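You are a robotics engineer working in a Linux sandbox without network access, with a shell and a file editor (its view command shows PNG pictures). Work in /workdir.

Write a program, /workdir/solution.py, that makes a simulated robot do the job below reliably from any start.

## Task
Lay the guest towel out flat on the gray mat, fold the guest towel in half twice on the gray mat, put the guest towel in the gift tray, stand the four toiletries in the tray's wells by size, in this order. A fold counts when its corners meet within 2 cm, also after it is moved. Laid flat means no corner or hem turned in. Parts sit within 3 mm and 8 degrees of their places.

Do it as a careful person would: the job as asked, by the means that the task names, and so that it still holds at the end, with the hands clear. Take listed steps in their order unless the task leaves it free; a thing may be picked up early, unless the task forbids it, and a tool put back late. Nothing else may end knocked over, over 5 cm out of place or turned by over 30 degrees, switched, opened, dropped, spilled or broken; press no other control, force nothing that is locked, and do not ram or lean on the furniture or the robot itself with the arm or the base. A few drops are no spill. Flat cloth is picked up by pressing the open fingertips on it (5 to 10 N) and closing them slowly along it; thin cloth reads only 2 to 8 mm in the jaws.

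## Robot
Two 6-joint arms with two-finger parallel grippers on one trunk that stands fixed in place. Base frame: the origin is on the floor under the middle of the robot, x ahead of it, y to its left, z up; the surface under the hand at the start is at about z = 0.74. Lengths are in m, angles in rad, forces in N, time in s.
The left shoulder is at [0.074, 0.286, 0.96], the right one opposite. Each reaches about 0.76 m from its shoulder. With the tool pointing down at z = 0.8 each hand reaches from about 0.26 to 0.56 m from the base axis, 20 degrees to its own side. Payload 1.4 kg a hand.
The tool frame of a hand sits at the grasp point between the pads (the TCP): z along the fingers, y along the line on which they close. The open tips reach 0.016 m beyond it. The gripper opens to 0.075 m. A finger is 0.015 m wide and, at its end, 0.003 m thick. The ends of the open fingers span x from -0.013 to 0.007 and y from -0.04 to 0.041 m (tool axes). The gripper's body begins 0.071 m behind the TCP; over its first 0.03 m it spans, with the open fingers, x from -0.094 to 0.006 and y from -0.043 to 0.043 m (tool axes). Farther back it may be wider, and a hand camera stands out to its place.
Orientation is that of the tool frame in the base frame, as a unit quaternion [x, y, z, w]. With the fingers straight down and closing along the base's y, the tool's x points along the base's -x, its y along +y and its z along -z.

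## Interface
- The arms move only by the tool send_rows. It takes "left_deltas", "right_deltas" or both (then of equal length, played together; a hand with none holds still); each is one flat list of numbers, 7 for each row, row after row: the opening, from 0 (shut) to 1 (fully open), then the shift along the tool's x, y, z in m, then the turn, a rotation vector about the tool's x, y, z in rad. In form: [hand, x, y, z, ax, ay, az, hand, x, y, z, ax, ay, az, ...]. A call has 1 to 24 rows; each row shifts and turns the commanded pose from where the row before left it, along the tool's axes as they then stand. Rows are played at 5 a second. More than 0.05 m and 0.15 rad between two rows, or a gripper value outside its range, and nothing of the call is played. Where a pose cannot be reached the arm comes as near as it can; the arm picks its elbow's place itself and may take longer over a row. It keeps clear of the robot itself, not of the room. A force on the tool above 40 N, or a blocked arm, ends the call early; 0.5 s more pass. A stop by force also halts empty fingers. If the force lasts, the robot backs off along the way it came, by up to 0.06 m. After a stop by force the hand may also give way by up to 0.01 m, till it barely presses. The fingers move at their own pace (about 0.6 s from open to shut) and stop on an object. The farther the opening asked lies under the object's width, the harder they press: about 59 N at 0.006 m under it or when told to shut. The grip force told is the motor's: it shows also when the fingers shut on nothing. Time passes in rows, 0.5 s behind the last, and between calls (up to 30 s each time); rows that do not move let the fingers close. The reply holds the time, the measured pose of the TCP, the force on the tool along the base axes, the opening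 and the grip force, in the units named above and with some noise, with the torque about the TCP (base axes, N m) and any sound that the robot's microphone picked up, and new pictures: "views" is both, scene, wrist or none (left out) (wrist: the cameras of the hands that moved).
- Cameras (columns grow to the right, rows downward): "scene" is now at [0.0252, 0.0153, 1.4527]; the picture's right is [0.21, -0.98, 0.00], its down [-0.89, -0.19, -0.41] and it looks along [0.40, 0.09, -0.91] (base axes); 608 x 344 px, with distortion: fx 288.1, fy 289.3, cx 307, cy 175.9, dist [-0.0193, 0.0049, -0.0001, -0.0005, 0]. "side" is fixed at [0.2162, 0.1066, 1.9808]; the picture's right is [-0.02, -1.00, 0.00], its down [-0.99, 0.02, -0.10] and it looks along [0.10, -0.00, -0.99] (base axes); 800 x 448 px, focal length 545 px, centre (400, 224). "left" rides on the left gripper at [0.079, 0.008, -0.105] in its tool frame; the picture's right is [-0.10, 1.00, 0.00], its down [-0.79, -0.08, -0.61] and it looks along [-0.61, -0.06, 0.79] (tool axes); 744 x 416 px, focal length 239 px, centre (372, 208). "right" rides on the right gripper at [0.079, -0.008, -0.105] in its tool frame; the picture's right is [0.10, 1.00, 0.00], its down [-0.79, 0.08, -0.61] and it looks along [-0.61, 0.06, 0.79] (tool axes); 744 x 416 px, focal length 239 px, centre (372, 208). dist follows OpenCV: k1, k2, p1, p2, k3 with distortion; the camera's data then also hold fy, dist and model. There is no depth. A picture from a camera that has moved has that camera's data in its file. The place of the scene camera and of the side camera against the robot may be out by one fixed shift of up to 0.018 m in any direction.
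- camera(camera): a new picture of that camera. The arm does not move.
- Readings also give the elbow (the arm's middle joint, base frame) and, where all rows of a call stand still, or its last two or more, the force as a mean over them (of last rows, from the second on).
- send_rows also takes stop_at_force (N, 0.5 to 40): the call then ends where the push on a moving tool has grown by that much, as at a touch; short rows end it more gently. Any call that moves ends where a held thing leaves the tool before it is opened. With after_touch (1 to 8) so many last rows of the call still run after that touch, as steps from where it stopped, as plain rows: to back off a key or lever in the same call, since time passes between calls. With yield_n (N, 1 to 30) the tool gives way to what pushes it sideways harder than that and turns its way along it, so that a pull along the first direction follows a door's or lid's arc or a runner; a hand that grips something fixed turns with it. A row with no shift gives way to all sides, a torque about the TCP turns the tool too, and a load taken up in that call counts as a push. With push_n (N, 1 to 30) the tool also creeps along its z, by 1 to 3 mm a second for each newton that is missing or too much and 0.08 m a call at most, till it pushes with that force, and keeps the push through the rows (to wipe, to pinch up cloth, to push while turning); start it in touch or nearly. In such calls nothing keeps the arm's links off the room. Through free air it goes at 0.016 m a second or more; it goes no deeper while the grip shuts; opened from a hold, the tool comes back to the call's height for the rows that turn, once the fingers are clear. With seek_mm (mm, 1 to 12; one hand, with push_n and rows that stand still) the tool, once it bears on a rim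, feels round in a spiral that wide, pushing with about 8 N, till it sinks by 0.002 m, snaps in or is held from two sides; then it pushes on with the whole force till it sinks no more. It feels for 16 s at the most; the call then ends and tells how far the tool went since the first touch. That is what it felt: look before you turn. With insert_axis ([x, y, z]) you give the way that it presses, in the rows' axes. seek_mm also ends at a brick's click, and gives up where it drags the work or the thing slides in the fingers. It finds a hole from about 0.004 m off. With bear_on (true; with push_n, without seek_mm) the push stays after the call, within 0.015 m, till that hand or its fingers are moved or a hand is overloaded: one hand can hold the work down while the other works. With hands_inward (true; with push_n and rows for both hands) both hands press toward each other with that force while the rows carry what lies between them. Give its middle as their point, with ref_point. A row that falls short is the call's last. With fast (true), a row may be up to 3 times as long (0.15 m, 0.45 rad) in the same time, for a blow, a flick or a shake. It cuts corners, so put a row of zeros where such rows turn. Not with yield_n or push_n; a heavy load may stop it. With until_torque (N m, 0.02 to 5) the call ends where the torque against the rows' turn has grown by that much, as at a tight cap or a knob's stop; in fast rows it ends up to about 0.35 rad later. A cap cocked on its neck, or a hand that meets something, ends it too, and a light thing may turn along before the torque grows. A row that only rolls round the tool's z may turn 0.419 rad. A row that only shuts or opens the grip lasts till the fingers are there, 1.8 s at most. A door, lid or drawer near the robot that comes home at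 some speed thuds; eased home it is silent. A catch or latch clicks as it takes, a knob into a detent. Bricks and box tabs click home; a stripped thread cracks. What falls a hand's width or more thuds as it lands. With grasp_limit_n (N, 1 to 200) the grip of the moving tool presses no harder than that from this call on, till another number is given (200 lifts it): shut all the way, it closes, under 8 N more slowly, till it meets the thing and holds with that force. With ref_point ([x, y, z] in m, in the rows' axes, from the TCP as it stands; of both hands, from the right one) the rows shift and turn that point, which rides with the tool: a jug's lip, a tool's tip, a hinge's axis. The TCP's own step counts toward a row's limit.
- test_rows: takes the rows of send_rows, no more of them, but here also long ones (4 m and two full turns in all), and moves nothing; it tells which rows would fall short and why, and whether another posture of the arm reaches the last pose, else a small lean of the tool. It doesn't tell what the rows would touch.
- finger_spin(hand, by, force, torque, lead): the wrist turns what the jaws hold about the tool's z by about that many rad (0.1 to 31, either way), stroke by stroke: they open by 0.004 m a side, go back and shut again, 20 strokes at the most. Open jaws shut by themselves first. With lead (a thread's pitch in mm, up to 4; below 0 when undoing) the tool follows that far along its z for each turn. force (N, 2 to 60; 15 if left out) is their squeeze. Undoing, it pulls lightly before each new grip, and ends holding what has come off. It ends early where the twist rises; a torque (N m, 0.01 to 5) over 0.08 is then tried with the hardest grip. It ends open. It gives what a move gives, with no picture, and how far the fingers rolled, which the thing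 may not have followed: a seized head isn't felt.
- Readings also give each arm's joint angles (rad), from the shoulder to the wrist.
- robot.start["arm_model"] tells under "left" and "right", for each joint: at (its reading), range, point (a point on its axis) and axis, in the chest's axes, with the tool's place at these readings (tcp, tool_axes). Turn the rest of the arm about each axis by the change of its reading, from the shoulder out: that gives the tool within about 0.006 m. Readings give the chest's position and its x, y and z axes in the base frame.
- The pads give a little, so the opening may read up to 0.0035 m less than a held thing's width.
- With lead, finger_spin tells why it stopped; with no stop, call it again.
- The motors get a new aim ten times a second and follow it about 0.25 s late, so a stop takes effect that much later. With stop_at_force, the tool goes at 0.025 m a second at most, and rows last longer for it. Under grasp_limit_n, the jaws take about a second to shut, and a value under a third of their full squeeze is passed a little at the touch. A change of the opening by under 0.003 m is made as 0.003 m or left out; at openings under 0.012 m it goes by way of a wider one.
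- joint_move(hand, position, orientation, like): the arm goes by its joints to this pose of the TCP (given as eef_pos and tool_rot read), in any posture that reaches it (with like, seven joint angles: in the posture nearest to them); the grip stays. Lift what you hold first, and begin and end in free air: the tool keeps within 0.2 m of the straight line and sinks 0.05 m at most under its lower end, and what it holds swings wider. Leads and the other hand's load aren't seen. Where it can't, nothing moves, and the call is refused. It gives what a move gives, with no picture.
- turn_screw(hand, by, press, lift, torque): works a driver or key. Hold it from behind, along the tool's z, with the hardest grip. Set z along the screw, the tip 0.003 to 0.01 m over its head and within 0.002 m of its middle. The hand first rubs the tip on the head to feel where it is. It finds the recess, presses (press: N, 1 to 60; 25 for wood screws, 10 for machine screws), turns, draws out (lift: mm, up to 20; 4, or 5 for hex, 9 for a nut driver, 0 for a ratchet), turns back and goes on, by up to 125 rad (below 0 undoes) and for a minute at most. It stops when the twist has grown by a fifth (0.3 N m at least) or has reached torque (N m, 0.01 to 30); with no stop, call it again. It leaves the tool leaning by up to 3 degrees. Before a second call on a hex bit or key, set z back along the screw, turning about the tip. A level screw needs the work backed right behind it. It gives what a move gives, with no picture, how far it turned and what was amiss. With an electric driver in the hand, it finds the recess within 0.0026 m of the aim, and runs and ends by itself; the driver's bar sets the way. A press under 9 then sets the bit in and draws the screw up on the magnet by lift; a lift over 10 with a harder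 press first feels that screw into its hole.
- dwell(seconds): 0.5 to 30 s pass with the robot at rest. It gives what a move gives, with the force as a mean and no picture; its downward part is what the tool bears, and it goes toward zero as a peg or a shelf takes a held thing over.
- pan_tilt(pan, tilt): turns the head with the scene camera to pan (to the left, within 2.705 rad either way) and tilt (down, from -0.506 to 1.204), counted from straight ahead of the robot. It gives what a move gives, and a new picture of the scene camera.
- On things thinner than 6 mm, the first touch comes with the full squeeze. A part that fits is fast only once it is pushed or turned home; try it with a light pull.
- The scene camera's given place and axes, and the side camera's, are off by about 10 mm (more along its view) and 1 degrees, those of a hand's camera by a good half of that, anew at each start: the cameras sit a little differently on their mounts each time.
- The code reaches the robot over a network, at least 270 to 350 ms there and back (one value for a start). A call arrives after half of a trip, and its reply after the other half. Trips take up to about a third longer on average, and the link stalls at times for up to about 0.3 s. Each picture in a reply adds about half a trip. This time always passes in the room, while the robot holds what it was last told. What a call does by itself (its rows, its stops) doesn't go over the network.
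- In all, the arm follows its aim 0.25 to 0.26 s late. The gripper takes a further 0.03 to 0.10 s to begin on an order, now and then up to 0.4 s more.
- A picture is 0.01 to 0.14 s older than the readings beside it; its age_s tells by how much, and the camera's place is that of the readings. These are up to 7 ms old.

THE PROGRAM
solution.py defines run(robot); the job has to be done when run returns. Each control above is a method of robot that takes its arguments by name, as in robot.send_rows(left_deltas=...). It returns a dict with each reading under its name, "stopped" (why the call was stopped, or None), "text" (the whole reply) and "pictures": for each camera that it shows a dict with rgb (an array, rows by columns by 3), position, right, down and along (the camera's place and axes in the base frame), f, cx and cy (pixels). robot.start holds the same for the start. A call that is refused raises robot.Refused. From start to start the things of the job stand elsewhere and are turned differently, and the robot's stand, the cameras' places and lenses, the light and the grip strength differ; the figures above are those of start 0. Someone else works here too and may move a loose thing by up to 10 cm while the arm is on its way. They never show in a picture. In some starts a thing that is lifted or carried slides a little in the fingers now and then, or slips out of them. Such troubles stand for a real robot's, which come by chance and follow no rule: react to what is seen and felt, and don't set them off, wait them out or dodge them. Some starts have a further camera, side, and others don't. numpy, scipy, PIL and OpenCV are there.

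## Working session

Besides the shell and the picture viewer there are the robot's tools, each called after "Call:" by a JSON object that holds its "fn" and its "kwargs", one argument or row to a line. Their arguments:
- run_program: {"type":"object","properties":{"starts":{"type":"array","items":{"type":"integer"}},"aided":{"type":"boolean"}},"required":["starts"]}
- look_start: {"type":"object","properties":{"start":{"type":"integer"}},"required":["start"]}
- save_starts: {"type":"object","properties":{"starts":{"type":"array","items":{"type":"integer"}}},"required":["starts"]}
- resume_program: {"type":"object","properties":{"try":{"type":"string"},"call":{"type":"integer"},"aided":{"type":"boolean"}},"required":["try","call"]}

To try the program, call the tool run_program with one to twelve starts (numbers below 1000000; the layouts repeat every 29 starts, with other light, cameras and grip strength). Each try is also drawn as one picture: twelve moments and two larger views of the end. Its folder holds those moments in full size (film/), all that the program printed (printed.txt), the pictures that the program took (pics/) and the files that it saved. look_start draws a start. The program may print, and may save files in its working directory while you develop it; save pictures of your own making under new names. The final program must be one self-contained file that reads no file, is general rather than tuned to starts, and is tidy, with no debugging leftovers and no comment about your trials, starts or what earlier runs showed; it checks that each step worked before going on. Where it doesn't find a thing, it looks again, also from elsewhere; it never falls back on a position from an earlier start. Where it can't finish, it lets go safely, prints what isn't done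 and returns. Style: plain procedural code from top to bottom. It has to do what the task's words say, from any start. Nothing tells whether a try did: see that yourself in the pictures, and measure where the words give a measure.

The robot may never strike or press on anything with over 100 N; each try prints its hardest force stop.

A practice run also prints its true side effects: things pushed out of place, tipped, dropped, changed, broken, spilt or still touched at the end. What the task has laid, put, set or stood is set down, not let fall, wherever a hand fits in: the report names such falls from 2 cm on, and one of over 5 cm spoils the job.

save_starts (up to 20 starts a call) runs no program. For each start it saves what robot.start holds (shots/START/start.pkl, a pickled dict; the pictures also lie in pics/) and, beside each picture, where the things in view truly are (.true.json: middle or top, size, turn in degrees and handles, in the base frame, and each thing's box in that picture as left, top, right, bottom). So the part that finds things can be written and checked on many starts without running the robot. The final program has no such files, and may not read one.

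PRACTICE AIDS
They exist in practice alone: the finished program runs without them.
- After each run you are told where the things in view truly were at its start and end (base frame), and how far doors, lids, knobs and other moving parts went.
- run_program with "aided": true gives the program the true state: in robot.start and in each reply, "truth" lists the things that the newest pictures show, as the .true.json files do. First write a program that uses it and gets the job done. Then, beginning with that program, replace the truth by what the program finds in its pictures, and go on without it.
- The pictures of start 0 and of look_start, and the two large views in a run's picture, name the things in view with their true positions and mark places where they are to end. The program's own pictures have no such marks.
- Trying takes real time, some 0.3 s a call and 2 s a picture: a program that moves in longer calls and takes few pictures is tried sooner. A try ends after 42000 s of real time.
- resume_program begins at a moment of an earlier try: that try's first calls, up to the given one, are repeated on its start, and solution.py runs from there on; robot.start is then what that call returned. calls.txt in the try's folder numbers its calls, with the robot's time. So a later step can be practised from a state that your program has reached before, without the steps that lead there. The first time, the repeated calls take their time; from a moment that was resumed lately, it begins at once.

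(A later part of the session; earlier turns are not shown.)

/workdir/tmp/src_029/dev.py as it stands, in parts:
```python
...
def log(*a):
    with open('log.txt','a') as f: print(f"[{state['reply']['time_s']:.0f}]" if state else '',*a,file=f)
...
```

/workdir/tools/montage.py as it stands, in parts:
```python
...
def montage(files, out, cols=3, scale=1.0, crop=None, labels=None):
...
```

```bash
cd /workdir; python3 tools/ops.py 029 depth2 high2
```

```text
start2088 [15]{'depth2': 0.035, 'high2': -0.025}
    213 fold1 stays(+0.8 -0.4) moves(+0.5 +0.2) top 2.3 w4.2 w4.6
    253 fold2      al +0.4 +1.2 -1.9  ac -0.2 -0.8 -1.0  z [0.  0.5 1.1 1.9] gap 3.1 span 3.1 top 5.3 w8.0 cant0.40
    318 after mat  al +1.1 +1.8 -0.4  ac -0.1 -1.3 -1.8  z [0.  0.2 1.2 2.5] gap 2.2 span 2.3 top 5.1 (0.0,0.027,0.05,'slip') w16.3 cant0.76
    337 after pat  al +1.0 +1.8 -0.2  ac -0.0 -1.2 -1.9  z [0.  0.2 1.  1.9] gap 2.0 span 2.2 top 4.8
    376 after mat  al +15.1 +15.2 +13.1  ac -1.9 -2.7 -3.2  z [0.6 0.  1.1 1.4] gap 2.1 span 15.4 top 5.4 (0.6,0.005,0.062,'pin') w16.7
 [376]{'depth2': 0.05, 'high2': 0.005}
    MISS w6.5 w6.8
start2119 [14]{'depth2': 0.05, 'high2': -0.025}
    206 fold1 stays(-0.0 -0.1) moves(+0.5 -0.0) top 2.4 w3.6 w6.4
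    242 fold2      al +0.1 +0.8 -0.4  ac -0.2 +0.1 +0.0  z [0.  1.  2.  2.1] gap 1.2 span 1.2 top 4.4 w14.4 cant0.65
    292 after mat  al +0.6 +2.1 +0.6  ac +0.0 +0.8 +1.2  z [0.  0.6 1.3 1.9] gap 1.5 span 2.2 top 3.7 (0.6,0.005,0.062,'pin') w12.4
    310 after pat  al +0.7 +2.1 +0.7  ac +0.2 +0.9 +1.3  z [0.  0.6 1.3 1.8] gap 1.5 span 2.3 top 3.7
    346 after mat  al +9.6 +11.1 +9.6  ac -3.4 -1.7 -1.3  z [0.  0.  0.1 0.9] gap 1.5 span 11.2 top 4.3 (0.0,0.045,0.05,'slip') w12.0 cant0.75
 [346]{'depth2': 0.05, 'high2': 0.005}
    MISS w7.6 w8.0 w6.8 w7.2 w4.8
    MISS w6.0 w6.4 w5.6 w0.0 w0.0
start2149 [19]{'depth2': 0.05, 'high2': -0.025}
    210 fold1 stays(-0.4 +0.5) moves(+0.7 -0.1) top 2.4 w5.6 w3.6
    245 fold2      al -0.4 +0.7 -2.3  ac +0.4 +0.0 +0.1  z [0.  0.5 1.2 3.2] gap 3.0 span 3.0 top 4.7 w14.4 cant0.80
    288 after mat  al +0.2 +1.6 -0.2  ac +0.7 +0.1 +0.8  z [0.  0.3 1.1 2.3] gap 1.8 span 1.9 top 4.7 (0.0,0.045,0.05,'slip') w15.2 cant0.76
    306 after pat  al +0.3 +1.5 -0.3  ac +0.8 +0.1 +0.8  z [0.  0.3 1.  2.1] gap 1.8 span 1.9 top 4.6
    344 after mat  al -1.3 -0.1 -2.1  ac +1.4 +0.9 +1.2  z [0.  0.3 0.4 2.3] gap 2.1 span 2.5 top 5.0 (0.0,0.027,0.05,'pin') w17.6
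    362 after pat  al -1.3 +0.1 -1.9  ac +1.4 +0.8 +1.1  z [0.  0.2 0.4 2.1] gap 2.0 span 2.2 top 5.0
    399 after mat  al -0.3 +1.0 -0.9  ac +1.7 +0.8 +1.8  z [0.  0.5 0.8 2.1] gap 1.9 span 2.1 top 4.5 (0.6,0.005,0.062,'slip') w16.8 cant0.75
    418 after pat  al -0.5 +0.8 -1.0  ac +1.7 +0.8 +1.8  z [0.  0.3 0.7 2. ] gap 1.8 span 2.0 top 4.5
    460 after mat  al +0.2 +1.2 -0.8  ac +1.6 +0.9 +2.1  z [0.  0.8 1.2 2.3] gap 2.0 span 2.4 top 5.0 (0.3,0.015,0.062,'slip') w15.2 cant0.76
    478 after pat  al +0.2 +1.2 -0.8  ac +1.8 +1.1 +2.2  z [0.  0.6 0.9 2. ] gap 2.1 span 2.3 top 4.2
    519 after mat  al +12.9 +14.1 +12.5  ac +1.1 +0.3 +0.7  z [0.  1.1 1.1 2.5] gap 1.6 span 14.1 top 4.4 (0.0,0.027,0.05,'slip') w16.8 cant0.76
 [519]{'depth2': 0.035, 'high2': 0.005}
    MISS w5.2 w2.4
start2180 [14]{'depth2': 0.035, 'high2': 0.005}
    752 fold1 stays(-0.3 +0.3) moves(+0.8 +0.5) top 2.3 w3.8 w3.2
    796 fold2      al -0.5 +1.2 -1.2  ac +0.5 +1.3 +1.2  z [0.  0.4 0.3 1.9] gap 2.4 span 2.4 top 4.9 w9.9 cant0.76
 [804]{'depth2': 0.05, 'high2': -0.025}
start2211 [14]{'depth2': 0.05, 'high2': 0.005}
    176 fold1 stays(+0.4 -0.2) moves(+1.4 +1.3) top 2.3 w4.7 w3.5
    216 fold2      al +0.3 -37.0 -37.4  ac -0.1 -0.4 +0.6  z [0.  0.6 1.5 0. ] gap 0.3 span 37.7 top 2.2 w9.4 cant0.60
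 [223]{'depth2': 0.05, 'high2': -0.025}
    MISS w4.3 w4.3
    MISS w0.0
    MISS w7.8 w8.6 w3.5
start2241 [14]{'depth2': 0.05, 'high2': 0.005}
    209 fold1 stays(+0.0 +0.2) moves(+0.3 -0.0) top 2.4 w4.8 w4.8
    252 fold2      al -0.1 +0.8 -0.8  ac +0.3 +1.2 +0.7  z [0.  0.5 1.4 2.4] gap 1.6 span 1.7 top 4.4 w13.6 cant0.75
    300 after mat  al +1.2 +3.1 +1.9  ac +0.6 +1.7 +1.8  z [0.  0.  0.1 1.1] gap 1.2 span 3.5 top 3.5 (0.3,0.015,0.062,'slip') w13.6 cant0.76
    319 after pat  al +1.2 +3.1 +1.7  ac +0.6 +1.7 +1.9  z [0.  0.  0.2 1. ] gap 1.3 span 3.5 top 3.4
    360 after mat  al +2.4 +4.1 +3.0  ac -3.9 -2.8 -2.1  z [0.  0.  0.2 1. ] gap 1.1 span 5.0 top 3.0 (0.0,0.027,0.05,'slip') w12.8 cant0.76
    379 after pat  al +2.5 +4.2 +3.0  ac -3.8 -2.7 -2.0  z [0.  0.  0.2 0.8] gap 1.2 span 5.0 top 3.1
    423 after mat  al +4.9 +8.9 +7.5  ac -3.7 -8.6 -7.3  z [0.  0.  0.3 1.4] gap 1.4 span 12.4 top 3.1 (0.6,0.005,0.062,'pin') w14.6
 [423]{'depth2': 0.035, 'high2': -0.025}
    MISS w7.7 w4.6 w5.3 w6.2 w6.2
start2271 [15]{'depth2': 0.035, 'high2': -0.025}
    448 fold1 stays(-0.4 -0.3) moves(+0.1 -1.5) top 2.3 w4.7 w4.7
    493 fold2      al -0.5 +0.2 -7.0  ac -0.2 -1.8 +1.8  z [0.  0.8 2.6 0.9] gap 7.2 span 8.0 top 4.8 w10.1 cant0.45
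 [501]{'depth2': 0.05, 'high2': 0.005}
start2302 [14]{'depth2': 0.05, 'high2': -0.025}
    206 fold1 stays(+0.1 -0.3) moves(+0.2 +0.6) top 2.3 w3.4 w2.9
    244 fold2      al -0.0 +1.0 -2.6  ac -0.3 +0.2 +0.3  z [0.  0.6 1.8 1.9] gap 3.6 span 3.6 top 4.5 w13.1 cant0.60
    293 after mat  al -0.0 +1.0 -2.5  ac +0.9 +1.0 +3.0  z [0.  0.7 1.1 2. ] gap 3.5 span 4.0 top 4.1 (0.6,0.005,0.062,'pin') w13.1
    311 after pat  al -0.0 +0.9 -2.6  ac +0.8 +0.9 +2.8  z [0.  0.5 0.7 1.8] gap 3.5 span 4.0 top 4.0
    351 after mat  al +0.0 +1.0 -2.3  ac -0.3 -0.6 +1.0  z [0.  0.6 1.1 2. ] gap 3.3 span 3.7 top 4.0 (0.0,0.045,0.05,'slip') w14.2 cant0.76
    370 after pat  al +0.0 +1.0 -2.3  ac -0.3 -0.6 +1.1  z [0.  0.6 1.1 1.9] gap 3.3 span 3.7 top 4.0
    413 after mat  al +0.3 +1.5 -1.3  ac -0.6 -1.7 +0.3  z [0.  0.6 1.  2.1] gap 2.8 span 3.4 top 4.2 (0.0,0.027,0.05,'pin') w16.0
    431 after pat  al +0.3 +1.5 -1.2  ac -0.6 -1.7 +0.3  z [0.  0.5 1.  2. ] gap 2.6 span 3.3 top 4.1
    473 after mat  al +1.0 +1.6 -1.2  ac -1.3 -2.6 +0.2  z [0.  0.2 0.5 1.9] gap 2.8 span 4.0 top 3.9 (0.6,0.005,0.062,'slip') w14.8 cant0.76
    493 after pat  al +1.0 +1.8 -1.1  ac -1.4 -2.7 +0.1  z [0.  0.2 0.6 1.7] gap 2.9 span 4.0 top 3.8
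    534 after mat  al +1.4 +2.2 -0.7  ac -2.4 -3.5 -0.8  z [0.  0.  0.6 1.9] gap 2.9 span 4.1 top 3.3 (0.3,0.015,0.062,'slip') w13.5 cant0.76
    554 after pat  al +1.5 +2.3 -0.6  ac -2.3 -3.5 -1.0  z [0.1 0.  0.6 1.8] gap 2.8 span 4.2 top 3.3
 [554]{'depth2': 0.05, 'high2': 0.005}
start2334 [14]{'depth2': 0.05, 'high2': -0.025}
    676 fold1 stays(+0.5 -1.2) moves(+0.7 -0.3) top 2.3 w6.0 w4.8
    717 fold2      al +0.3 +2.7 +1.7  ac -1.1 +0.3 +0.9  z [0.  0.5 0.  2. ] gap 1.0 span 2.7 top 3.9 w14.9 cant0.75
 [724]{'depth2': 0.035, 'high2': 0.005}
start2365 [14]{'depth2': 0.035, 'high2': 0.005}
    206 fold1 stays(+0.2 +0.1) moves(+0.8 -0.4) top 2.2 w3.6 w3.3
    247 fold2      al -0.0 +1.1 -1.2  ac +0.2 -0.2 -0.3  z [0.  0.6 0.9 2.5] gap 2.3 span 2.3 top 5.7 w5.1 cant0.40
    310 after mat  al +2.1 +3.2 +0.8  ac -1.5 -5.1 -4.6  z [0.  0.8 1.9 3.2] gap 2.4 span 6.0 top 3.4 (0.0,0.027,0.05,'pin') w18.6
    331 after pat  al +1.7 +2.7 +0.5  ac -1.7 -5.4 -4.9  z [0.  0.8 1.2 2.3] gap 2.2 span 6.0 top 3.2
 [331]{'depth2': 0.05, 'high2': -0.025}
start2395 [14]{'depth2': 0.05, 'high2': 0.005}
start2426 [13]{'depth2': 0.05, 'high2': 0.005}
    204 fold1 stays(+0.1 -0.6) moves(+0.4 -0.2) top 2.3 w4.5 w4.6
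    243 fold2      al +0.6 +6.1 +2.1  ac -0.1 -25.1 -29.2  z [10.1 11.   0.   2.8] gap 4.0 span 29.2 top 3.3 w16.2 cant0.65
 [250]{'depth2': 0.035, 'high2': -0.025}
    MISS w4.2 w5.0 w7.2 w4.6 w7.2 w0.0 w0.0
    MISS w0.0 w3.7
```

```bash
cd /workdir; sed -i "s/re.search(\"'draw': \[\\\\d.\]+\",open(d+'\/log.txt').read())\[0\]/re.search(\"'depth2': [\\\\d.]+, 'high2': [-\\\\d.]+\",open(d+'\/log.txt').read())[0]/" tools/f2b.py; python3 tools/f2b.py 029
```

```text
start2088 'depth2': 0.035, 'high2': -0.025 (along,across)
    230 hover L1 moved [-0.3 +0.1] L3 [-7.3 -1.3] L4 [-8.4 -1. ] top 12.6 far  guess [+1.  +0.1] seen [+0.1 -0.3]
    232 hover L1 moved [-0.3 +0.1] L3 [-3.2 -1.3] L4 [-4.5 -1. ] top 10.0 far  guess [+0.1 -0.3] seen [+0.2 -0.2]
    234 hover L1 moved [-0.1 +0. ] L3 [-1.9 -1. ] L4 [-3.1 -0.7] top 7.3 edge guess [+0.  -0.1] seen [+0.2 -0.1]
    238 hover L1 moved [+0.4 +0. ] L3 [-1.5 -1.1] L4 [-2.8 -0.8] top 5.8 edge guess [-0.3 -0.1] seen [+0.1 -0. ]
    241 hover L1 moved [+1.1 +0.1] L3 [-1.9 -1.1] L4 [-3.1 -0.8] top 5.9 edge guess [-0.6 -0.1] seen [+0.3 -0.1]
    244 hover L1 moved [+1.8 +0.2] L3 [-1.7 -1.3] L4 [-2.9 -1. ] top 5.7 edge guess [-0.4 -0.2] seen [+0.2 -0.2]
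        slip [-0.1 +0.5 +2.5] [+0.1 +0.4 -0. ]
    247 opene L1 moved [+1.8 +0.2] L3 [-1.2 -1.1] L4 [-4.4 -1.5] top 5.2
    253 fold2 L1 moved [+1.8 +0.2] L3 [+1.2 -0.8] L4 [-1.9 -1. ] top 5.3
start2119 'depth2': 0.05, 'high2': -0.025 (along,across)
    224 hover L1 moved [-0.8 +0.2] L3 [-9.3 -0.8] L4 [-10.4  -0.8] top 11.3 far  guess [+0.9 -0.1] seen [+0. +0.]
    226 hover L1 moved [-0.8 +0.2] L3 [-5.7 -0.7] L4 [-7.  -0.6] top 10.0 far  guess [+0. +0.] seen [+0.1 -0.1]
    228 hover L1 moved [-0.8 +0.2] L3 [-3.3 -0.7] L4 [-4.9 -0.6] top 6.8 edge guess [+0.1 -0.1] seen [-0.  -0.1]
    232 hover L1 moved [-0.8 +0.2] L3 [-3.2 -0.6] L4 [-4.9 -0.5] top 5.5 edge guess [-0.  -0.1] seen [+0.  -0.1]
        slip [+0.1 -0.1 +2.6] [+0.  +0.7 +0. ]
    235 opene L1 moved [-0.9 +0.2] L3 [-3.3 -1.2] L4 [-5.  -0.9] top 5.1
    242 fold2 L1 moved [-0.7 +0.2] L3 [+0.8 +0.1] L4 [-0.4 +0. ] top 4.4
start2149 'depth2': 0.05, 'high2': -0.025 (along,across)
    228 hover L1 moved [-1.1 +0.4] L3 [-8.8 -0.9] L4 [-9.8 -0.4] top 11.8 far  guess [+1.9 -0.1] seen [+0.4 -0. ]
    230 hover L1 moved [-1.1 +0.4] L3 [-6.1 -0.9] L4 [-7.4 -0.4] top 10.6 far  guess [+0.4 -0. ] seen [+0.5 -0. ]
    232 hover L1 moved [-0.7 +0.2] L3 [-3.2 -0.5] L4 [-5.5 -0.1] top 7.1 edge guess [+0.1 +0.2] seen [+0.4 +0.2]
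    236 hover L1 moved [-0.7 +0.2] L3 [-2.6 -0.6] L4 [-5.  -0.2] top 6.1 edge guess [+0.4 +0.2] seen [+0.6 +0.2]
        slip [+0.1 +0.1 +2.8] [+0.  +0.8 +0. ]
    238 opene L1 moved [-0.7 +0.2] L3 [-1.  -0.9] L4 [-5.  -0.3] top 4.9
    245 fold2 L1 moved [-0.7 +0.2] L3 [+0.7 +0. ] L4 [-2.3 +0.2] top 4.7
start2180 'depth2': 0.035, 'high2': 0.005 (along,across)
    776 hover L1 moved [-0.8 +0.2] L3 [-7.8 +0.5] L4 [-9.1 +0.1] top 15.2 far  guess [+0.7 +0.4] seen [-0.3 +0.4]
    778 hover L1 moved [-0.8 +0.2] L3 [-3.8 +0.5] L4 [-5.2 +0.1] top 10.1 far  guess [-0.3 +0.4] seen [-0.1 +0.4]
    781 hover L1 moved [-0.7 +0.2] L3 [-1.  +1.1] L4 [-2.5 +0.2] top 6.6 edge guess [-0.2 +0.4] seen [-0.5 +0.4]
    785 hover L1 moved [-0.7 +0.2] L3 [-1.6 +1.3] L4 [-3.2 +0.4] top 6.3 edge guess [-0.5 +0.4] seen [-0.2 +0.4]
    788 hover L1 moved [-0.7 +0.2] L3 [-1.2 +1.2] L4 [-2.6 +0.3] top 6.4 edge guess [-0.2 +0.4] seen [-0.2 +0.4]
        slip [+0.1 -0.  +2.7] [-0.  +0.8 +0. ]
    790 opene L1 moved [-0.7 +0.2] L3 [+0.  +0.8] L4 [-1.6 +0.7] top 5.3
    796 fold2 L1 moved [-0.7 +0.2] L3 [+1.2 +1.3] L4 [-1.2 +1.2] top 4.9
start2211 'depth2': 0.05, 'high2': 0.005 (along,across)
    199 hover L1 moved [-0.7 +0.3] L3 [-7.8 +0. ] L4 [-9.2 -1.1] top 14.5 far  guess [+1.8 -0.9] seen [+1.2 -0.8]
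    201 hover L1 moved [-0.7 +0.3] L3 [-4.  -0.2] L4 [-5.6 -1.3] top 10.6 far  guess [+1.2 -0.8] seen [+1.4 -0.8]
    203 hover L1 moved [-0.4 +0.2] L3 [-1.6 +0. ] L4 [-3.6 -1.1] top 7.3 edge guess [+1.1 -0.7] seen [+1.3 -0.7]
    207 hover L1 moved [-0.4 +0.1] L3 [-1.6 +0. ] L4 [-3.7 -1.1] top 5.8 edge guess [+1.3 -0.6] seen [+1.4 -0.6]
        slip [+0.1 +0.1 +2.6] [-0.1 +0.6 +0. ]
    209 opene L1 moved [-0.4 +0.1] L3 [-1.1 -0.6] L4 [-4.7 -1.4] top 5.0
    216 fold2 L1 moved [-0.9 +1.8] L3 [-36.9  -3. ] L4 [-37.3  -2.1] top 2.2
start2241 'depth2': 0.05, 'high2': 0.005 (along,across)
    232 hover L1 moved [-0.7 +0.1] L3 [-9.5 -0.2] L4 [-10.   -0.5] top 13.5 far  guess [+1.  +0.4] seen [+0.1 +0.3]
    234 hover L1 moved [-0.7 +0.1] L3 [-6.3 -0.2] L4 [-6.9 -0.5] top 9.5 far  guess [+0.1 +0.3] seen [+0.1 +0.3]
    236 hover L1 moved [-0.3 +0. ] L3 [-4.1 +0.5] L4 [-5.2 +0.1] top 7.2 edge guess [-0.3 +0.4] seen [-0.2 +0.4]
    240 hover L1 moved [-0.3 +0. ] L3 [-4.3 +0.2] L4 [-5.3 -0.1] top 5.8 edge guess [-0.2 +0.4] seen [-0.1 +0.4]
    243 hover L1 moved [-0.3 +0. ] L3 [-4.  +0.3] L4 [-5.  -0.1] top 6.0 edge guess [-0.1 +0.4] seen [-0.1 +0.4]
        slip [+0.1 -0.  +2.7] [+0.1 +0.8 +0. ]
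    246 opene L1 moved [-0.5 +0.1] L3 [-3.9 -0.2] L4 [-5.2 -0.5] top 4.9
    252 fold2 L1 moved [-0.3 +0. ] L3 [+0.8 +1.2] L4 [-0.8 +0.7] top 4.4
start2271 'depth2': 0.035, 'high2': -0.025 (along,across)
    470 hover L1 moved [-0.8 +0.3] L3 [-7.7 -2.2] L4 [-10.  +1.] top 12.9 far  guess [+0.9 -0.3] seen [-0.2 -0.2]
    472 hover L1 moved [-0.8 +0.3] L3 [-3.8 -2. ] L4 [-8.2 +1.2] top 10.3 far  guess [-0.2 -0.2] seen [-0.  -0.1]
    474 hover L1 moved [-0.8 +0.2] L3 [-1.9 -1.9] L4 [-7.2 +1.2] top 7.4 edge guess [-0. -0.] seen [+0. -0.]
    479 hover L1 moved [-0.4 +0.1] L3 [-1.7 -1.7] L4 [-7.3 +1.5] top 5.4 edge guess [-0.4 +0.1] seen [+0.1 +0.1]
    481 hover L1 moved [-0.1 +0.1] L3 [-1.5 -1.8] L4 [-7.  +1.5] top 5.9 edge guess [-0.2 +0.1] seen [+0.1 +0.1]
    484 hover L1 moved [+0.2 +0. ] L3 [-1.5 -1.5] L4 [-7.  +1.8] top 5.7 edge guess [-0.2 +0.2] seen [-0.  +0.2]
        slip [+0.2 +0.1 +2.7] [+0.  +0.4 +0. ]
    487 opene L1 moved [+0.2 +0. ] L3 [-1.1 -1.4] L4 [-7.1 +1.8] top 4.9
    493 fold2 L1 moved [+0.2 +0. ] L3 [+0.2 -1.8] L4 [-7.  +1.8] top 4.8
start2302 'depth2': 0.05, 'high2': -0.025 (along,across)
    228 hover L1 moved [-0.5 +0. ] L3 [-9.3 -0.8] L4 [-9.3 -1.8] top 10.7 far  guess [+1.1 -0.2] seen [+0.3 -0.5]
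    230 hover L1 moved [-0.5 +0. ] L3 [-5.8 -0.6] L4 [-6.  -1.6] top 9.5 far  guess [+0.3 -0.5] seen [+0.4 -0.4]
    231 hover L1 moved [-0.3 -0.1] L3 [-3.8 -0.2] L4 [-4.  -1.2] top 6.4 edge guess [+0.2 -0.3] seen [+0.2 -0.3]
    236 hover L1 moved [-0.3 -0.1] L3 [-3.7 -0.5] L4 [-3.9 -1.5] top 5.6 edge guess [+0.2 -0.3] seen [+0.3 -0.3]
        slip [+0.2 -0.  +2.6] [+0.1 +0.6 -0. ]
    238 opene L1 moved [-0.3 -0.1] L3 [-4.2 -1.1] L4 [-3.4 -1.5] top 5.3
    244 fold2 L1 moved [-0.3 -0.1] L3 [+1.  +0.3] L4 [-2.6 +0. ] top 4.5
start2334 'depth2': 0.05, 'high2': -0.025 (along,across)
    700 hover L1 moved [-0.7 +0.2] L3 [-8.3 -0.7] L4 [-10.1  +0.1] top 12.0 far  guess [+1.6 -0.3] seen [+0.4 -0.6]
    702 hover L1 moved [-0.7 +0.2] L3 [-4.7 -1. ] L4 [-6.8 -0.3] top 10.6 far  guess [+0.4 -0.6] seen [+0.4 -0.6]
    704 hover L1 moved [-0.7 +0.2] L3 [-1.6 -0.8] L4 [-4.6 -0.2] top 7.2 edge guess [+0.4 -0.6] seen [+0.1 -0.6]
    708 hover L1 moved [-0.8 +0.2] L3 [-1.8 -1. ] L4 [-4.9 -0.4] top 6.6 edge guess [+0.2 -0.6] seen [+0.3 -0.6]
        slip [+0.1 +0.2 +2.7] [-0.  +0.8 +0. ]
    711 opene L1 moved [-0.9 +0.3] L3 [-0.6 -0.9] L4 [-4.8 -0.5] top 5.7
    717 fold2 L1 moved [+2.3 -0.2] L3 [+2.7 +0. ] L4 [+1.8 +0.7] top 3.9
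start2365 'depth2': 0.035, 'high2': 0.005 (along,across)
    230 hover L1 moved [-0.3 +0.1] L3 [-7.8 -0.7] L4 [-10.1  -0.7] top 15.5 far  guess [+0.5 +0.3] seen [-0.2 +0.2]
    232 hover L1 moved [-0.3 +0.1] L3 [-3.6 -0.5] L4 [-6.2 -0.5] top 10.2 far  guess [-0.2 +0.2] seen [-0.1 +0.4]
    234 hover L1 moved [-0.3 +0.1] L3 [-2.1 -0.5] L4 [-4.6 -0.5] top 7.3 edge guess [-0.1 +0.4] seen [+0.1 +0.4]
    238 hover L1 moved [-0.1 -0.1] L3 [-1.5 -0.4] L4 [-4.  -0.3] top 5.4 edge guess [-0.1 +0.6] seen [+0.1 +0.6]
        slip [-0.1 +0.2 +2.5] [+0.  +0.4 +0. ]
    241 opene L1 moved [-0.4 -0.1] L3 [-0.7 -0.7] L4 [-4.4 -0.4] top 5.0
    247 fold2 L1 moved [-0.3 +0. ] L3 [+1.1 -0.2] L4 [-1.2 -0.3] top 5.7
start2426 'depth2': 0.05, 'high2': 0.005 (along,across)
    227 hover L1 moved [-0.9 +0.1] L3 [-8.6 -1. ] L4 [-9.8 -0.5] top 14.1 far  guess [+1.2 -0.6] seen [+0.4 -0.7]
    228 hover L1 moved [-0.9 +0.1] L3 [-5.1 -1.1] L4 [-6.6 -0.6] top 10.4 far  guess [+0.4 -0.7] seen [+0.5 -0.6]
    230 hover L1 moved [-0.6 -0.1] L3 [-2.5 -0.8] L4 [-4.5 -0.3] top 7.0 edge guess [+0.2 -0.5] seen [+0.1 -0.5]
    234 hover L1 moved [-0.6 -0.2] L3 [-2.6 -0.7] L4 [-4.6 -0.2] top 5.7 edge guess [+0.1 -0.4] seen [+0.2 -0.4]
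        slip [+0.2 +0.1 +2.6] [+0.  +0.6 +0. ]
    237 opene L1 moved [-0.5 -0.3] L3 [-1.2 -0.7] L4 [-5.  -0.3] top 4.9
    243 fold2 L1 moved [-21.1  +0.5] L3 [ -9.4 -24. ] L4 [-15.  -25.1] top 3.3/workdir/tools/f2b.py:10: SyntaxWarning: invalid escape sequence '\d'
  S=np.array([[0,1],[way,0],[0,0]]); print(d[-9:],re.search("'depth2': [\d.]+, 'high2': [-\d.]+",open(d+'/log.txt').read())[0],'(along,across)'); seen=None
```

```bash
cd /workdir; cat tools/pk.py; cat tools/montage.py; grep -E 'png' runs/029_start2302/log.txt | sed -n '18,45p' | awk '{print $1,$2,$4,$(NF-1),$NF}' ; grep -nE 'top4|diag4|fold2|opened' runs/029_start2302/log.txt | cut -c1-40 | head -20
```

```text
# pictures taken just before given tags: pk.py RUN tag1,tag2 [max]
import sys,re
def pics(run,tags):
    out=[]; last=[]
    for l in open(f'/workdir/runs/{run}/log.txt'):
        if l.startswith('  #'):
            f=re.findall(r"'(\d+_\w+\.png)'",l); n=int(l.split()[0][1:])
            if f: last=f
        m=re.match(r'\[(\d+)\] ([\w ]+?) TOWEL',l)
        if m and m.group(2) in tags: out.append((m.group(2),n,[f'/workdir/runs/{run}/pics/'+x for x in last]))
    return out
import sys, numpy as np
from PIL import Image, ImageDraw
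def montage(files, out, cols=3, scale=1.0, crop=None, labels=None):
    ims=[]
    for i,f in enumerate(files):
        im=Image.open(f).convert('RGB') if isinstance(f,str) else Image.fromarray(f)
        if crop: im=im.crop(crop)
        if scale!=1: im=im.resize((int(im.width*scale),int(im.height*scale)),Image.LANCZOS)
        d=ImageDraw.Draw(im)
        lab=labels[i] if labels else (f if isinstance(f,str) else str(i))
        d.text((3,3),str(lab)[-40:],fill=(255,255,0))
        ims.append(im)
    w=max(i.width for i in ims); h=max(i.height for i in ims)
    rows=(len(ims)+cols-1)//cols
    M=Image.new('RGB',(w*cols,h*rows))
    for k,im in enumerate(ims): M.paste(im,((k%cols)*w,(k//cols)*h))
    M.save(out)
if __name__=='__main__':
    montage(sys.argv[4:],sys.argv[1],int(sys.argv[2]),float(sys.argv[3]))
#73 t=181.9 send_rows ['096_left.png', '096_right.png']
#74 t=184.1 send_rows ['097_left.png', '097_right.png']
#75 t=186.3 send_rows ['099_left.png', '099_right.png']
#77 t=190.6 send_rows ['101_left.png', '101_right.png']
#78 t=193.4 send_rows ['102_left.png', '102_right.png']
#79 t=196.3 send_rows g55.1 ['103_left.png']
#82 t=None camera 'scene'} ['107_scene.png']
#83 t=209.0 send_rows g0.0 ['108_left.png']
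#89 t=223.3 send_rows g7.9 ['115_left.png']
#90 t=227.6 send_rows g10.1 ['116_left.png']
#91 t=229.6 send_rows g9.4 ['117_left.png']
#92 t=231.4 send_rows g9.4 ['118_left.png']
#94 t=235.5 send_rows g9.7 ['121_left.png']
#95 t=238.2 send_rows g0.1 ['122_left.png']
#98 t=None camera 'scene'} ['126_scene.png']
#99 t=248.3 send_rows g0.1 ['127_left.png']
#100 t=251.2 send_rows g0.0 ['128_left.png']
#101 t=254.1 send_rows g0.1 ['129_left.png']
#106 t=267.9 send_rows g8.9 ['135_left.png']
#109 t=275.6 send_rows g10.9 ['139_left.png']
#113 t=287.2 send_rows g0.1 ['143_left.png']
#116 t=None camera 'scene'} ['147_scene.png']
#120 t=304.9 send_rows g0.0 ['151_left.png']
#121 t=307.7 send_rows g0.0 ['152_left.png']
#123 t=None camera 'scene'} ['155_scene.png']
#124 t=315.0 send_rows g0.0 ['156_left.png']
#130 t=329.5 send_rows g8.6 ['163_left.png']
#133 t=336.2 send_rows g8.2 ['166_left.png']
162:[206] fold2 0.0
189:[238] opened TOWEL [[0.449, 0.207, 0
193:[244] fold2 TOWEL [[0.464, 0.199, 0.
197:[248] top4 TOWEL [[0.464, 0.199, 0.7
200:[251] diag4 TOWEL [[0.464, 0.199, 0.
223:[287] opened TOWEL [[0.41, 0.252, 0.
235:[305] top4 TOWEL [[0.418, 0.248, 0.7
238:[308] diag4 TOWEL [[0.418, 0.248, 0.
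265:[345] opened TOWEL [[0.445, 0.267, 0
277:[364] top4 TOWEL [[0.442, 0.253, 0.7
280:[367] diag4 TOWEL [[0.442, 0.253, 0.
308:[408] opened TOWEL [[0.444, 0.257, 0
320:[425] top4 TOWEL [[0.444, 0.252, 0.7
323:[428] diag4 TOWEL [[0.444, 0.252, 0.
350:[467] opened TOWEL [[0.403, 0.274, 0
362:[487] top4 TOWEL [[0.4, 0.251, 0.76]
365:[490] diag4 TOWEL [[0.4, 0.251, 0.76
392:[528] opened TOWEL [[0.412, 0.271, 0
404:[547] top4 TOWEL [[0.407, 0.246, 0.7
407:[550] diag4 TOWEL [[0.407, 0.246, 0.
```

```bash
cd /workdir; cat > tmp/v1.py <<'E'
import sys,re
sys.path.insert(0,'tools')
from montage import montage
def seq(run):
    out=[]; on=False
    for l in open(f'runs/{run}/log.txt'):
        if re.match(r'\[\d+\] fold2 [\d.]+$',l.strip()): on=True
        if on and l.startswith('  #'):
            out+=[f'runs/{run}/pics/'+f for f in re.findall(r"'(\d+_left\.png)'",l)]
        if on and 'diag4' in l: break
    return out
fs=[]
for r in sys.argv[1:]:
    s=seq('029_start'+r); fs+=[s[1],s[4],s[-3],s[-1]]
montage(fs,'tmp/m.png',4,0.95,crop=(130,60,630,416))
E
python3 tmp/v1.py 2302 2149 2119 2241
```

```text
(no output)
```

View /workdir/tmp/m.png

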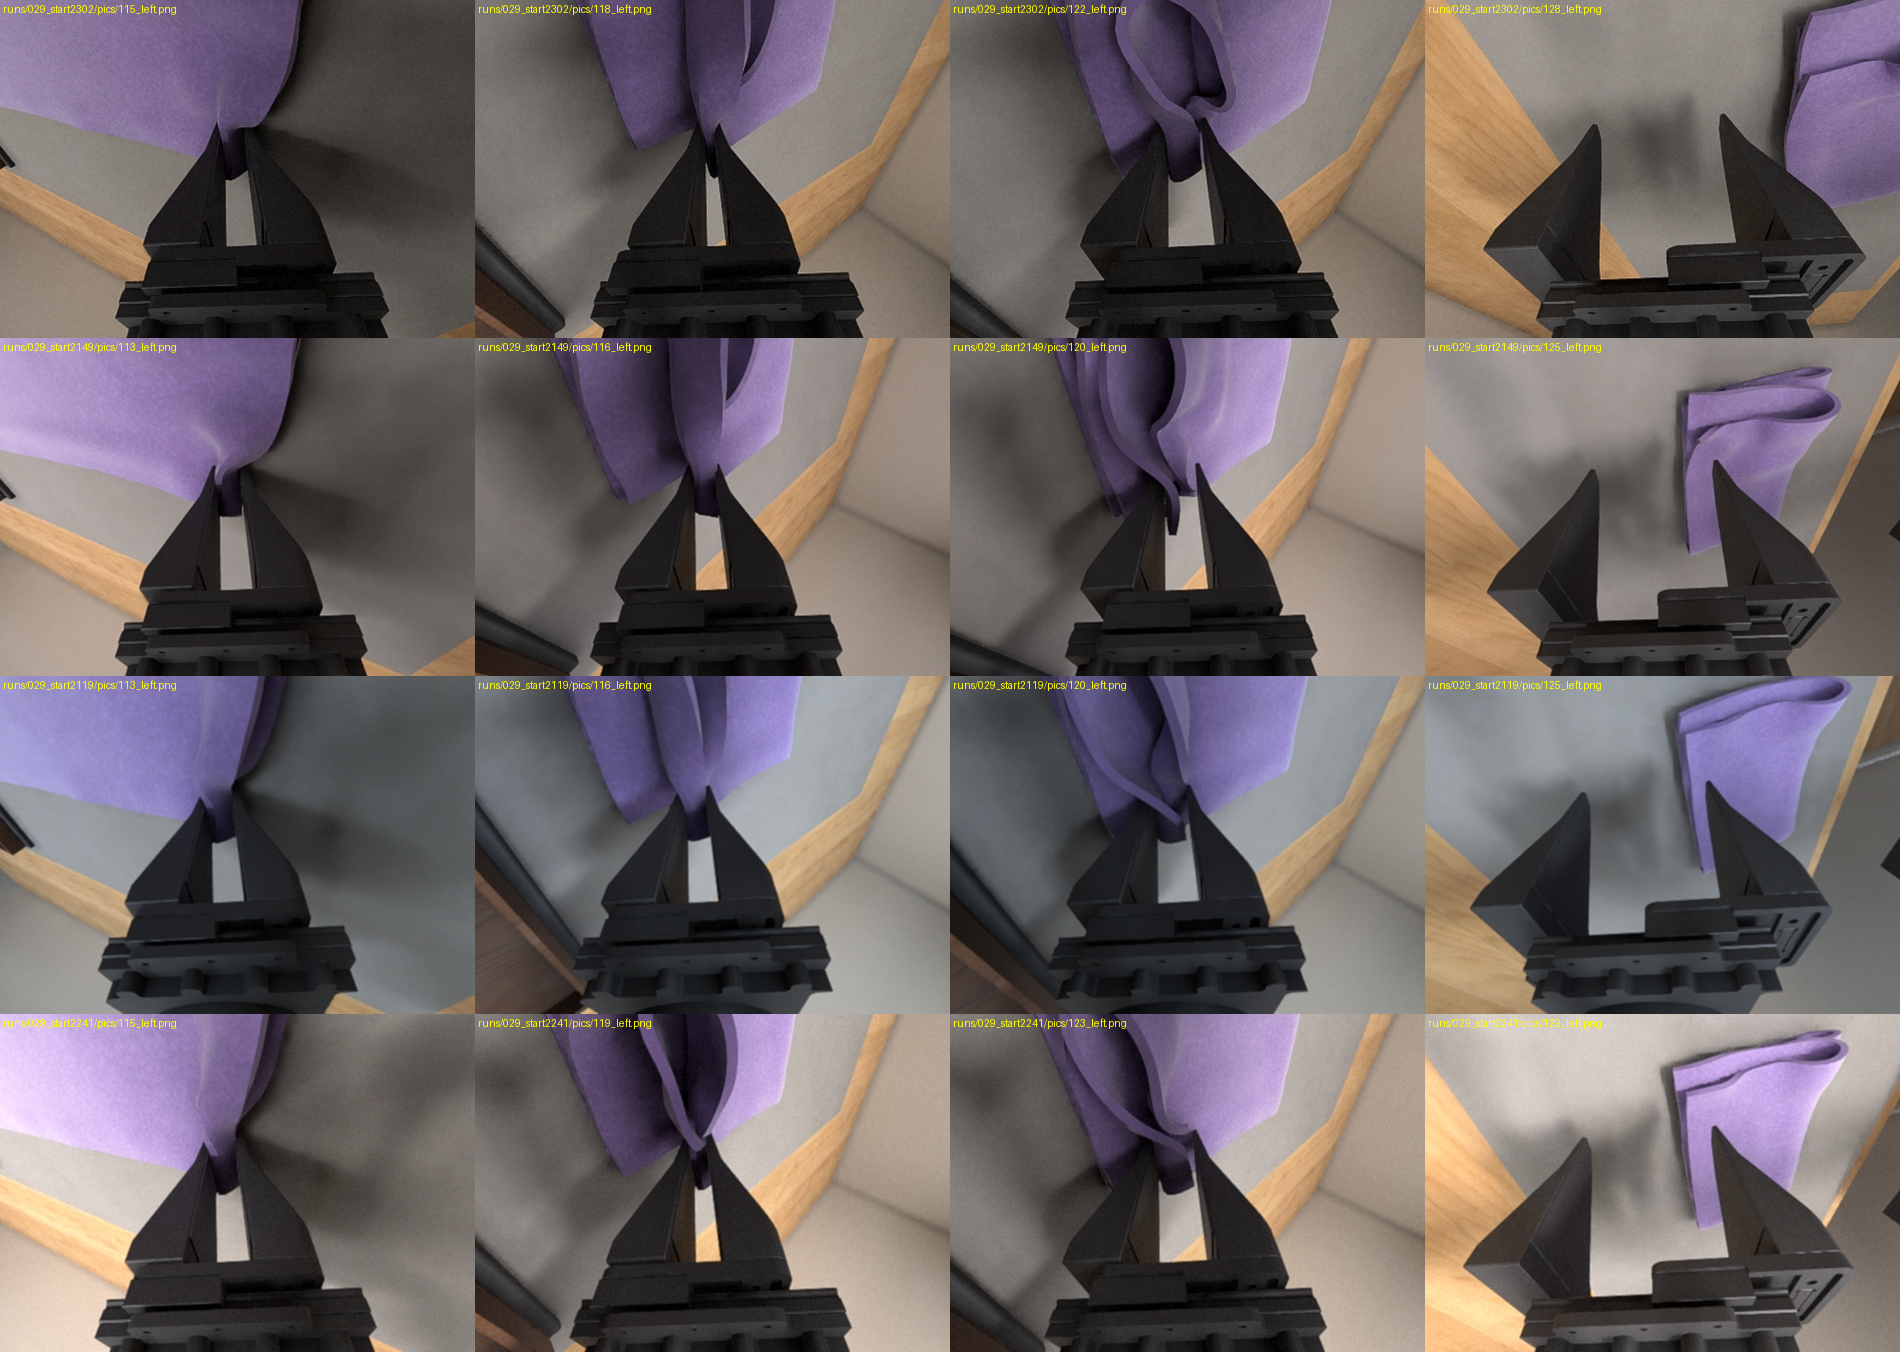

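```bash
cd /workdir; ls tmp | grep src_; cat src/x7.py | tail -30; echo; tail -45 src/x10.py
```

```text
src_027
src_028
src_029
src_ctx10
src_ctx12
src_ctx7
src_ctx9
           carry=[('clamp','nip'),('nip','clamp'),('crease','clamp'),('nip','crease')][v%4]); log(V)
    ok=survey(); log('survey',ok,state.get('mat'),state.get('caltray'),true_thing('gift tray'))
    truth_solids()
    state['place']=work_place(); log('place',state['place'])
    flat=False; spreads=0; swings=0
    for attempt in range(7):
        park(HANDS); rim,shown=towel_outline(); tw(f'look{attempt}')
        uneven=unevenness(rim,shown,np.array([SHORT,LONG])); log('uneven',uneven); opened=true_thing('guest towel')['lies_open']
        if uneven.max()<1 or (opened>0.985 and spreads>1): flat=True; break
        if state['reply']['time_s']>190: break
        grips=long_hem(rim,shown,1.2 if attempt==1 else 0.5) if attempt and spreads<3 else None
        if grips:
            if not(all(take(h,g,rim) for h,g in grips.items()) and spread(grips)): log('MISS'); let_go()
            spreads+=1
        else:
            grip=free_corner(rim,shown); spreads=0; swings+=1
            if not(grip and take('left',grip,rim) and swing(grip,rim.mean(0),swings==1)): log('MISS'); let_go()
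    if not flat: return
    log('FLAT'); state['fine']=True
    if not first_fold(rim): return log('MISS')
    park(HANDS); rim,shown=towel_outline(0.749); c=tw('fold1'); log('uneven',unevenness(rim,shown,np.array([SHORT/2,LONG])),corners_of(rim))
    if state['reply']['time_s']>270: return
    if not (middle_fold if middle else second_fold)(rim): return log('MISS')
    park(HANDS); rim,shown=towel_outline(0.757); c=tw('fold2'); log('uneven',unevenness(rim,shown,np.array([SHORT/2,LONG/2])),corners_of(rim))
    for k,how in enumerate(V['carry']):
        last=k==1 or state['reply']['time_s']>235
        if state['reply']['time_s']>275 or np.ptp(c[:,:2],axis=0).max()>0.06 and 'fake' not in os.getcwd(): return
        if not move_to_tray(rim,how,last): return log('MISS')
        park(HANDS); rim,shown=towel_outline(0.757); c=tw('moved'); log('tray',in_frame(state['T'],state['tray']))
        if last: return

    if not take('left',grip,rim): return False
    tw('nipped')
    if not carry({'left':[hover(grip,0,z,0) for z in (0.05,0.12,0.12)]},0.02,'both'): return False
    tw('lifted4'); log('hull',true_thing('guest towel')['corners'])
    if not carry({'left':[hover(grip,0,0.04,0)]},0.015): return False
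    set_down({'left':grip}); return True
def hang_carry(rim,how):
    corners,along,out=frame(rim); inward=-along
    grip=nip(corners[3]-out*0.045+inward*0.045,inward,-1,JAW,4)
    if how=='crease': inward=along; grip=clamp((corners[1]+corners[2])/2,inward,1,0.055,4,play=0.15)
    hang=LONG/2-0.06; end=dict(grip) if how=='nip' else landing(grip['spot']-inward*grip['depth'],inward,1,grip['depth'],4,MAT_TOP,0.1)
    steady_tilt('left',end,lambda g:laying(g,hang,0.01))
    if not take('left',grip,rim): return False
    tw('nipped'); lean=0.3 if how=='nip' else 0.6
    if not carry({'left':[hover(grip,*s) for s in ((0.005,0.04,lean),(0.04,0.1,0.7*lean),(0.09,0.16,0.2),(0.11,0.2,0.0))]},0.03,'wrist'): return False
    tw('lifted4'); track=laying(end,hang,0.01)
    if not carry({'left':track[:1]*4},0.03) or not carry({'left':track},0.022): return False
    set_down({'left':end}); return True
OPS={'v':lambda r:push(r,'v'),'flat':lambda r:push(r,'flat'),'scoop':scoop,'b5':lambda r:beam(r,0.05),'b7':lambda r:beam(r,0.07),'b9':lambda r:beam(r,0.09),
     'nip':lambda r:hang_carry(r,'nip'),'crease':lambda r:hang_carry(r,'crease')}
def run(robot):
    global V
    n=startno(); robot=Spy(robot); begin(robot); v=n//29%12; state['late']=200
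    g=[(0,0),(0.012,0.012),(0.022,0.008)][v%3]
    V=dict(glide=dict(right=g[0],left=g[1]),from2=(0.04,0.06)[v//3%2],depth2=(0.035,0.026)[v//6],
           ops=[('v','b5','flat','b9','nip'),('flat','b9','v','crease','b5'),('scoop','b7','v','nip','flat'),('b5','v','b7','scoop','crease')][v%4]); log(V)
    if 'fake' in os.getcwd(): survey(); truth_solids()
    else: log('survey',look_around(),state.get('mat'),state.get('tray'),true_thing('gift tray'),state['solids'].get('board'),true_thing('black prep board'))
    state['place']=work_place(); log('place',state['place'])
    rim=lay_flat()
    if rim is None: return
    log('FLAT'); state['fine']=True
    if not first_fold(rim): return log('MISS')
    c=state['T']; y=np.argsort(c[:,1]); tops={'right':c[y[:2]][c[y[:2],2].argmax()],'left':c[y[2:]][c[y[2:],2].argmax()]}
    pat({h:tops[h][:2]+[-0.01,-0.012*SIDE[h]] for h in HANDS},MAT_TOP+0.007)
    park(HANDS); rim,shown=towel_outline(0.749); c=tw('fold1'); log('uneven',unevenness(rim,shown,np.array([SHORT/2,LONG])),corners_of(rim))
    if state['reply']['time_s']>290: return
    if not second_fold(rim): return log('MISS')
    c=state['T']; pat({'left':c[c[:,2].argmax(),:2]-0.012},MAT_TOP+0.014)
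    park(HANDS); rim,shown=towel_outline(0.757); c=tw('fold2'); log('uneven',unevenness(rim,shown,np.array([SHORT/2,LONG/2])),corners_of(rim))
    for how in V['ops']:
        if state['reply']['time_s']>345 or np.ptp(c[:,:2],axis=0).max()>0.07 and 'fake' not in os.getcwd(): return
        log('op',how)
        if not OPS[how](rim): log('MISS'); let_go()
        park(HANDS); rim,shown=towel_outline(0.757); c=tw('after '+how)
```

```bash
cd /workdir; head -36 src/x10.py; grep -n -A8 'def nip' tmp/src_ctx10/h_cloth.py; for r in 019 024 025 026; do echo == $r; for d in runs/${r}_*; do python3 - $d <<'E'
import sys,re,numpy as np
prev=None; out=[]; w=''
for l in open(sys.argv[1]+'/log.txt'):
    m=re.match(r'\[(\d+)\] closed \w+ \[.*?\] ([\d.]+)',l)
    if m: w='w%.1f'%(1000*float(m[2]))
    m=re.match(r'\[(\d+)\] (fold2|moved|after \w+) TOWEL (\[\[.*?\]\])',l)
    if m:
        c=np.array(eval(m[3]))*100; D=np.linalg.norm(c[:,None,:2]-c[:,:2],axis=-1)
        out.append(f"{m[2].replace('after ','')} {w} {D.max():.1f}"); w=''
if out: print(sys.argv[1][-9:],' | '.join(out))
E
done; done
```

```text
DEV_VIEWS,DEV_SCENE,DEV_BOTH='wrist',None,'both'
def pat(goals,floor):
    wishes={h:aimed_angles(h)*[1,0,1] for h in goals}
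    move({h:[air_step(h,at(xy,floor+0.05),wishes[h],0.004,2),air_step(h,at(xy,floor+0.012),wishes[h],0.004,3)] for h,xy in goals.items()})
    for h in goals: press(h,6.5); log('pat',h,fingertip(h),goals[h])
    move({h:[air_step(h,aimed_tip(h)+UP*0.06,wishes[h],0.04,3),step()] for h in goals},views='wrist'); tw('patted')
def frame(rim):
    nl,nr,fr,fl=corners_of(rim); along=unit(fl+nl-fr-nr); return np.array([nl,nr,fr,fl]),along,-left_of(along)
def push(rim,how):
    corners,along,out=frame(rim); c=state['T'][:,:2]
    d=unit(along+out) if how=='v' else along; s=c@d; side=left_of(d)
    lat=(c@side).mean()+(0 if how=='v' else 0.025); jaw=0.024 if how=='v' else 0.03
    lead=-0.005 if how=='v' else 0.007
    a,b=d*(s.max()+lead+0.014)+side*lat,d*(max(s.min(),s.max()-0.03)+lead-0.008)+side*lat
    wish=(heading(d),0,0)
    travel({'left':(at(a,MAT_TOP+0.04),wish)},jaw)
    leg=air_step('left',at(a,MAT_TOP+0.008),wish,jaw,3); move({'left':[leg]}); settle({'left':leg[:2]}); press('left',6.5)
    p=state['aim']['left'][0]; log('push down',fingertip('left')-at(a,MAT_TOP))
    move({'left':[step(p+at(b-a,-0.001)),step(rows=2)]},0.005,'wrist'); log('pushed',fingertip('left')-at(b,MAT_TOP)); tw('pushed')
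    move({'left':[step(p+at(b-a+d*0.012,0.004),rows=2),step(p+at(b-a+d*0.012,0.06),rows=2)]})
    return True
def scoop(rim):
    corners,along,out=frame(rim); c=state['T'][:,:2]; s=c@along
    edge_at=along*s.max()+out*((c@out).mean()-0.025)
    grip=clamp(edge_at,-along,-1,0.065,4,play=0.15); fit_turn('left',grip)
    tip,angles=clamp_pose(grip,grip['jaw'],*grip['turn']); travel({'left':(tip+UP*0.06,angles)},JAW)
    over=clamp_step(grip,grip['jaw'],UP*0.015,3); move({'left':[over]}); settle({'left':over[:2]}); press('left',6.5)
    sunk=aimed_tip('left')-tip; last=0.065-min(np.ptp(s),0.025)-0.004
    move({'left':[clamp_step(grip,j,sunk) for j in np.linspace(grip['jaw'],last,7)]+[step(rows=2)]},views='wrist'); tw('pushed')
    move({'left':[clamp_step(grip,JAW,sunk,3),clamp_step(grip,JAW,sunk+UP*0.06,3)]})
    return True
def beam(rim,d):
    corners,along,out=frame(rim)
    grip=nip((corners[0]+corners[3])/2-along*d+out*0.005,out,-1,JAW,4)
    if not take('left',grip,rim): return False
20:def nip(spot, inward, side, jaw, layers, floor=MAT_TOP):
21-    """A grip from above: both fingertips draw the cloth up into a ridge."""
22-    return {**clamp(spot, inward, side, 0.0, layers, 0.1), "floor": floor, "kind": "nip", "jaw": jaw}
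23-
24-
25-def clamp_pose(grip, jaw, yaw, tilt, lean):
26-    """The fingertips' middle and the hand's angles when a grip has closed to this opening."""
27-    jaw *= grip["kind"] != "nip"
28-    cant = {"landing": -0.12, "nip": 0.0, "clamp": np.arcsin(grip["rise"] / max(jaw, 0.008 + 1.1 * grip["rise"]))}[grip["kind"]] - lean
== 019
_start111 fold2 w6.9 4.2 | moved w16.8 4.0
_start118 fold2 w8.6 5.1 | moved w11.5 6.8
_start149 fold2 w8.3 5.0 | moved w40.6 4.5
_start191 fold2 w7.4 3.0 | moved w10.9 2.6 | moved w9.7 2.9
_start209 fold2 w7.7 6.3 | moved w15.4 2.0
_start275 fold2 w9.0 2.5 | moved w15.1 2.9 | moved w10.4 4.5
_start309 fold2 w8.0 5.9 | moved w9.5 8.2
_start341 fold2 w9.4 4.8 | moved w40.3 4.0
_start369 fold2 w12.2 10.8
9_start86 fold2 w8.9 2.9 | moved w8.9 5.0 | moved w13.9 6.3
== 024
_start350 fold2 w8.7 2.1 | v  1.9 | b5 w17.0 2.2
_start381 fold2 w5.8 3.8 | flat  3.8 | b9 w17.0 3.3
_start507 fold2 w8.6 3.3 | flat  2.7 | b9 w13.8 3.1
_start570 fold2 w4.0 3.6 | b5 w22.4 2.9 | v  3.0
_start602 fold2 w7.2 5.1 | v  5.4 | b5 w16.9 8.3
_start633 fold2 w7.5 4.0 | flat  4.1 | b9 w14.7 4.3
_start665 fold2 w7.6 3.6 | scoop  4.0 | b7 w33.8 4.3
_start695 fold2 w7.7 3.7 | b5 w15.7 3.8
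== 025
start1035 fold2 w8.4 2.0 | tray w11.2 2.0 | all  2.0
_start747 fold2 w8.4 2.9 | tray w14.4 6.9 | all  6.9
_start841 fold2 w4.8 3.9 | tray w14.6 4.2 | all  4.2
_start999 fold2 w8.5 2.1 | tray w15.6 3.3 | all  3.3
== 026
start1175 fold2 w6.0 2.9 | mend1 w6.5 4.9
start1265 fold2 w5.0 2.8 | mend1 w6.1 3.1
start1329 fold2 w6.7 2.1 | mend1 w6.3 1.6
start1359 fold2 w4.7 2.5 | mend1 w2.9 1.8 | mend1 w3.6 1.9 | end w8.6 1.4
start1391 fold2 w7.8 3.3 | mend1 w2.3 2.9
```

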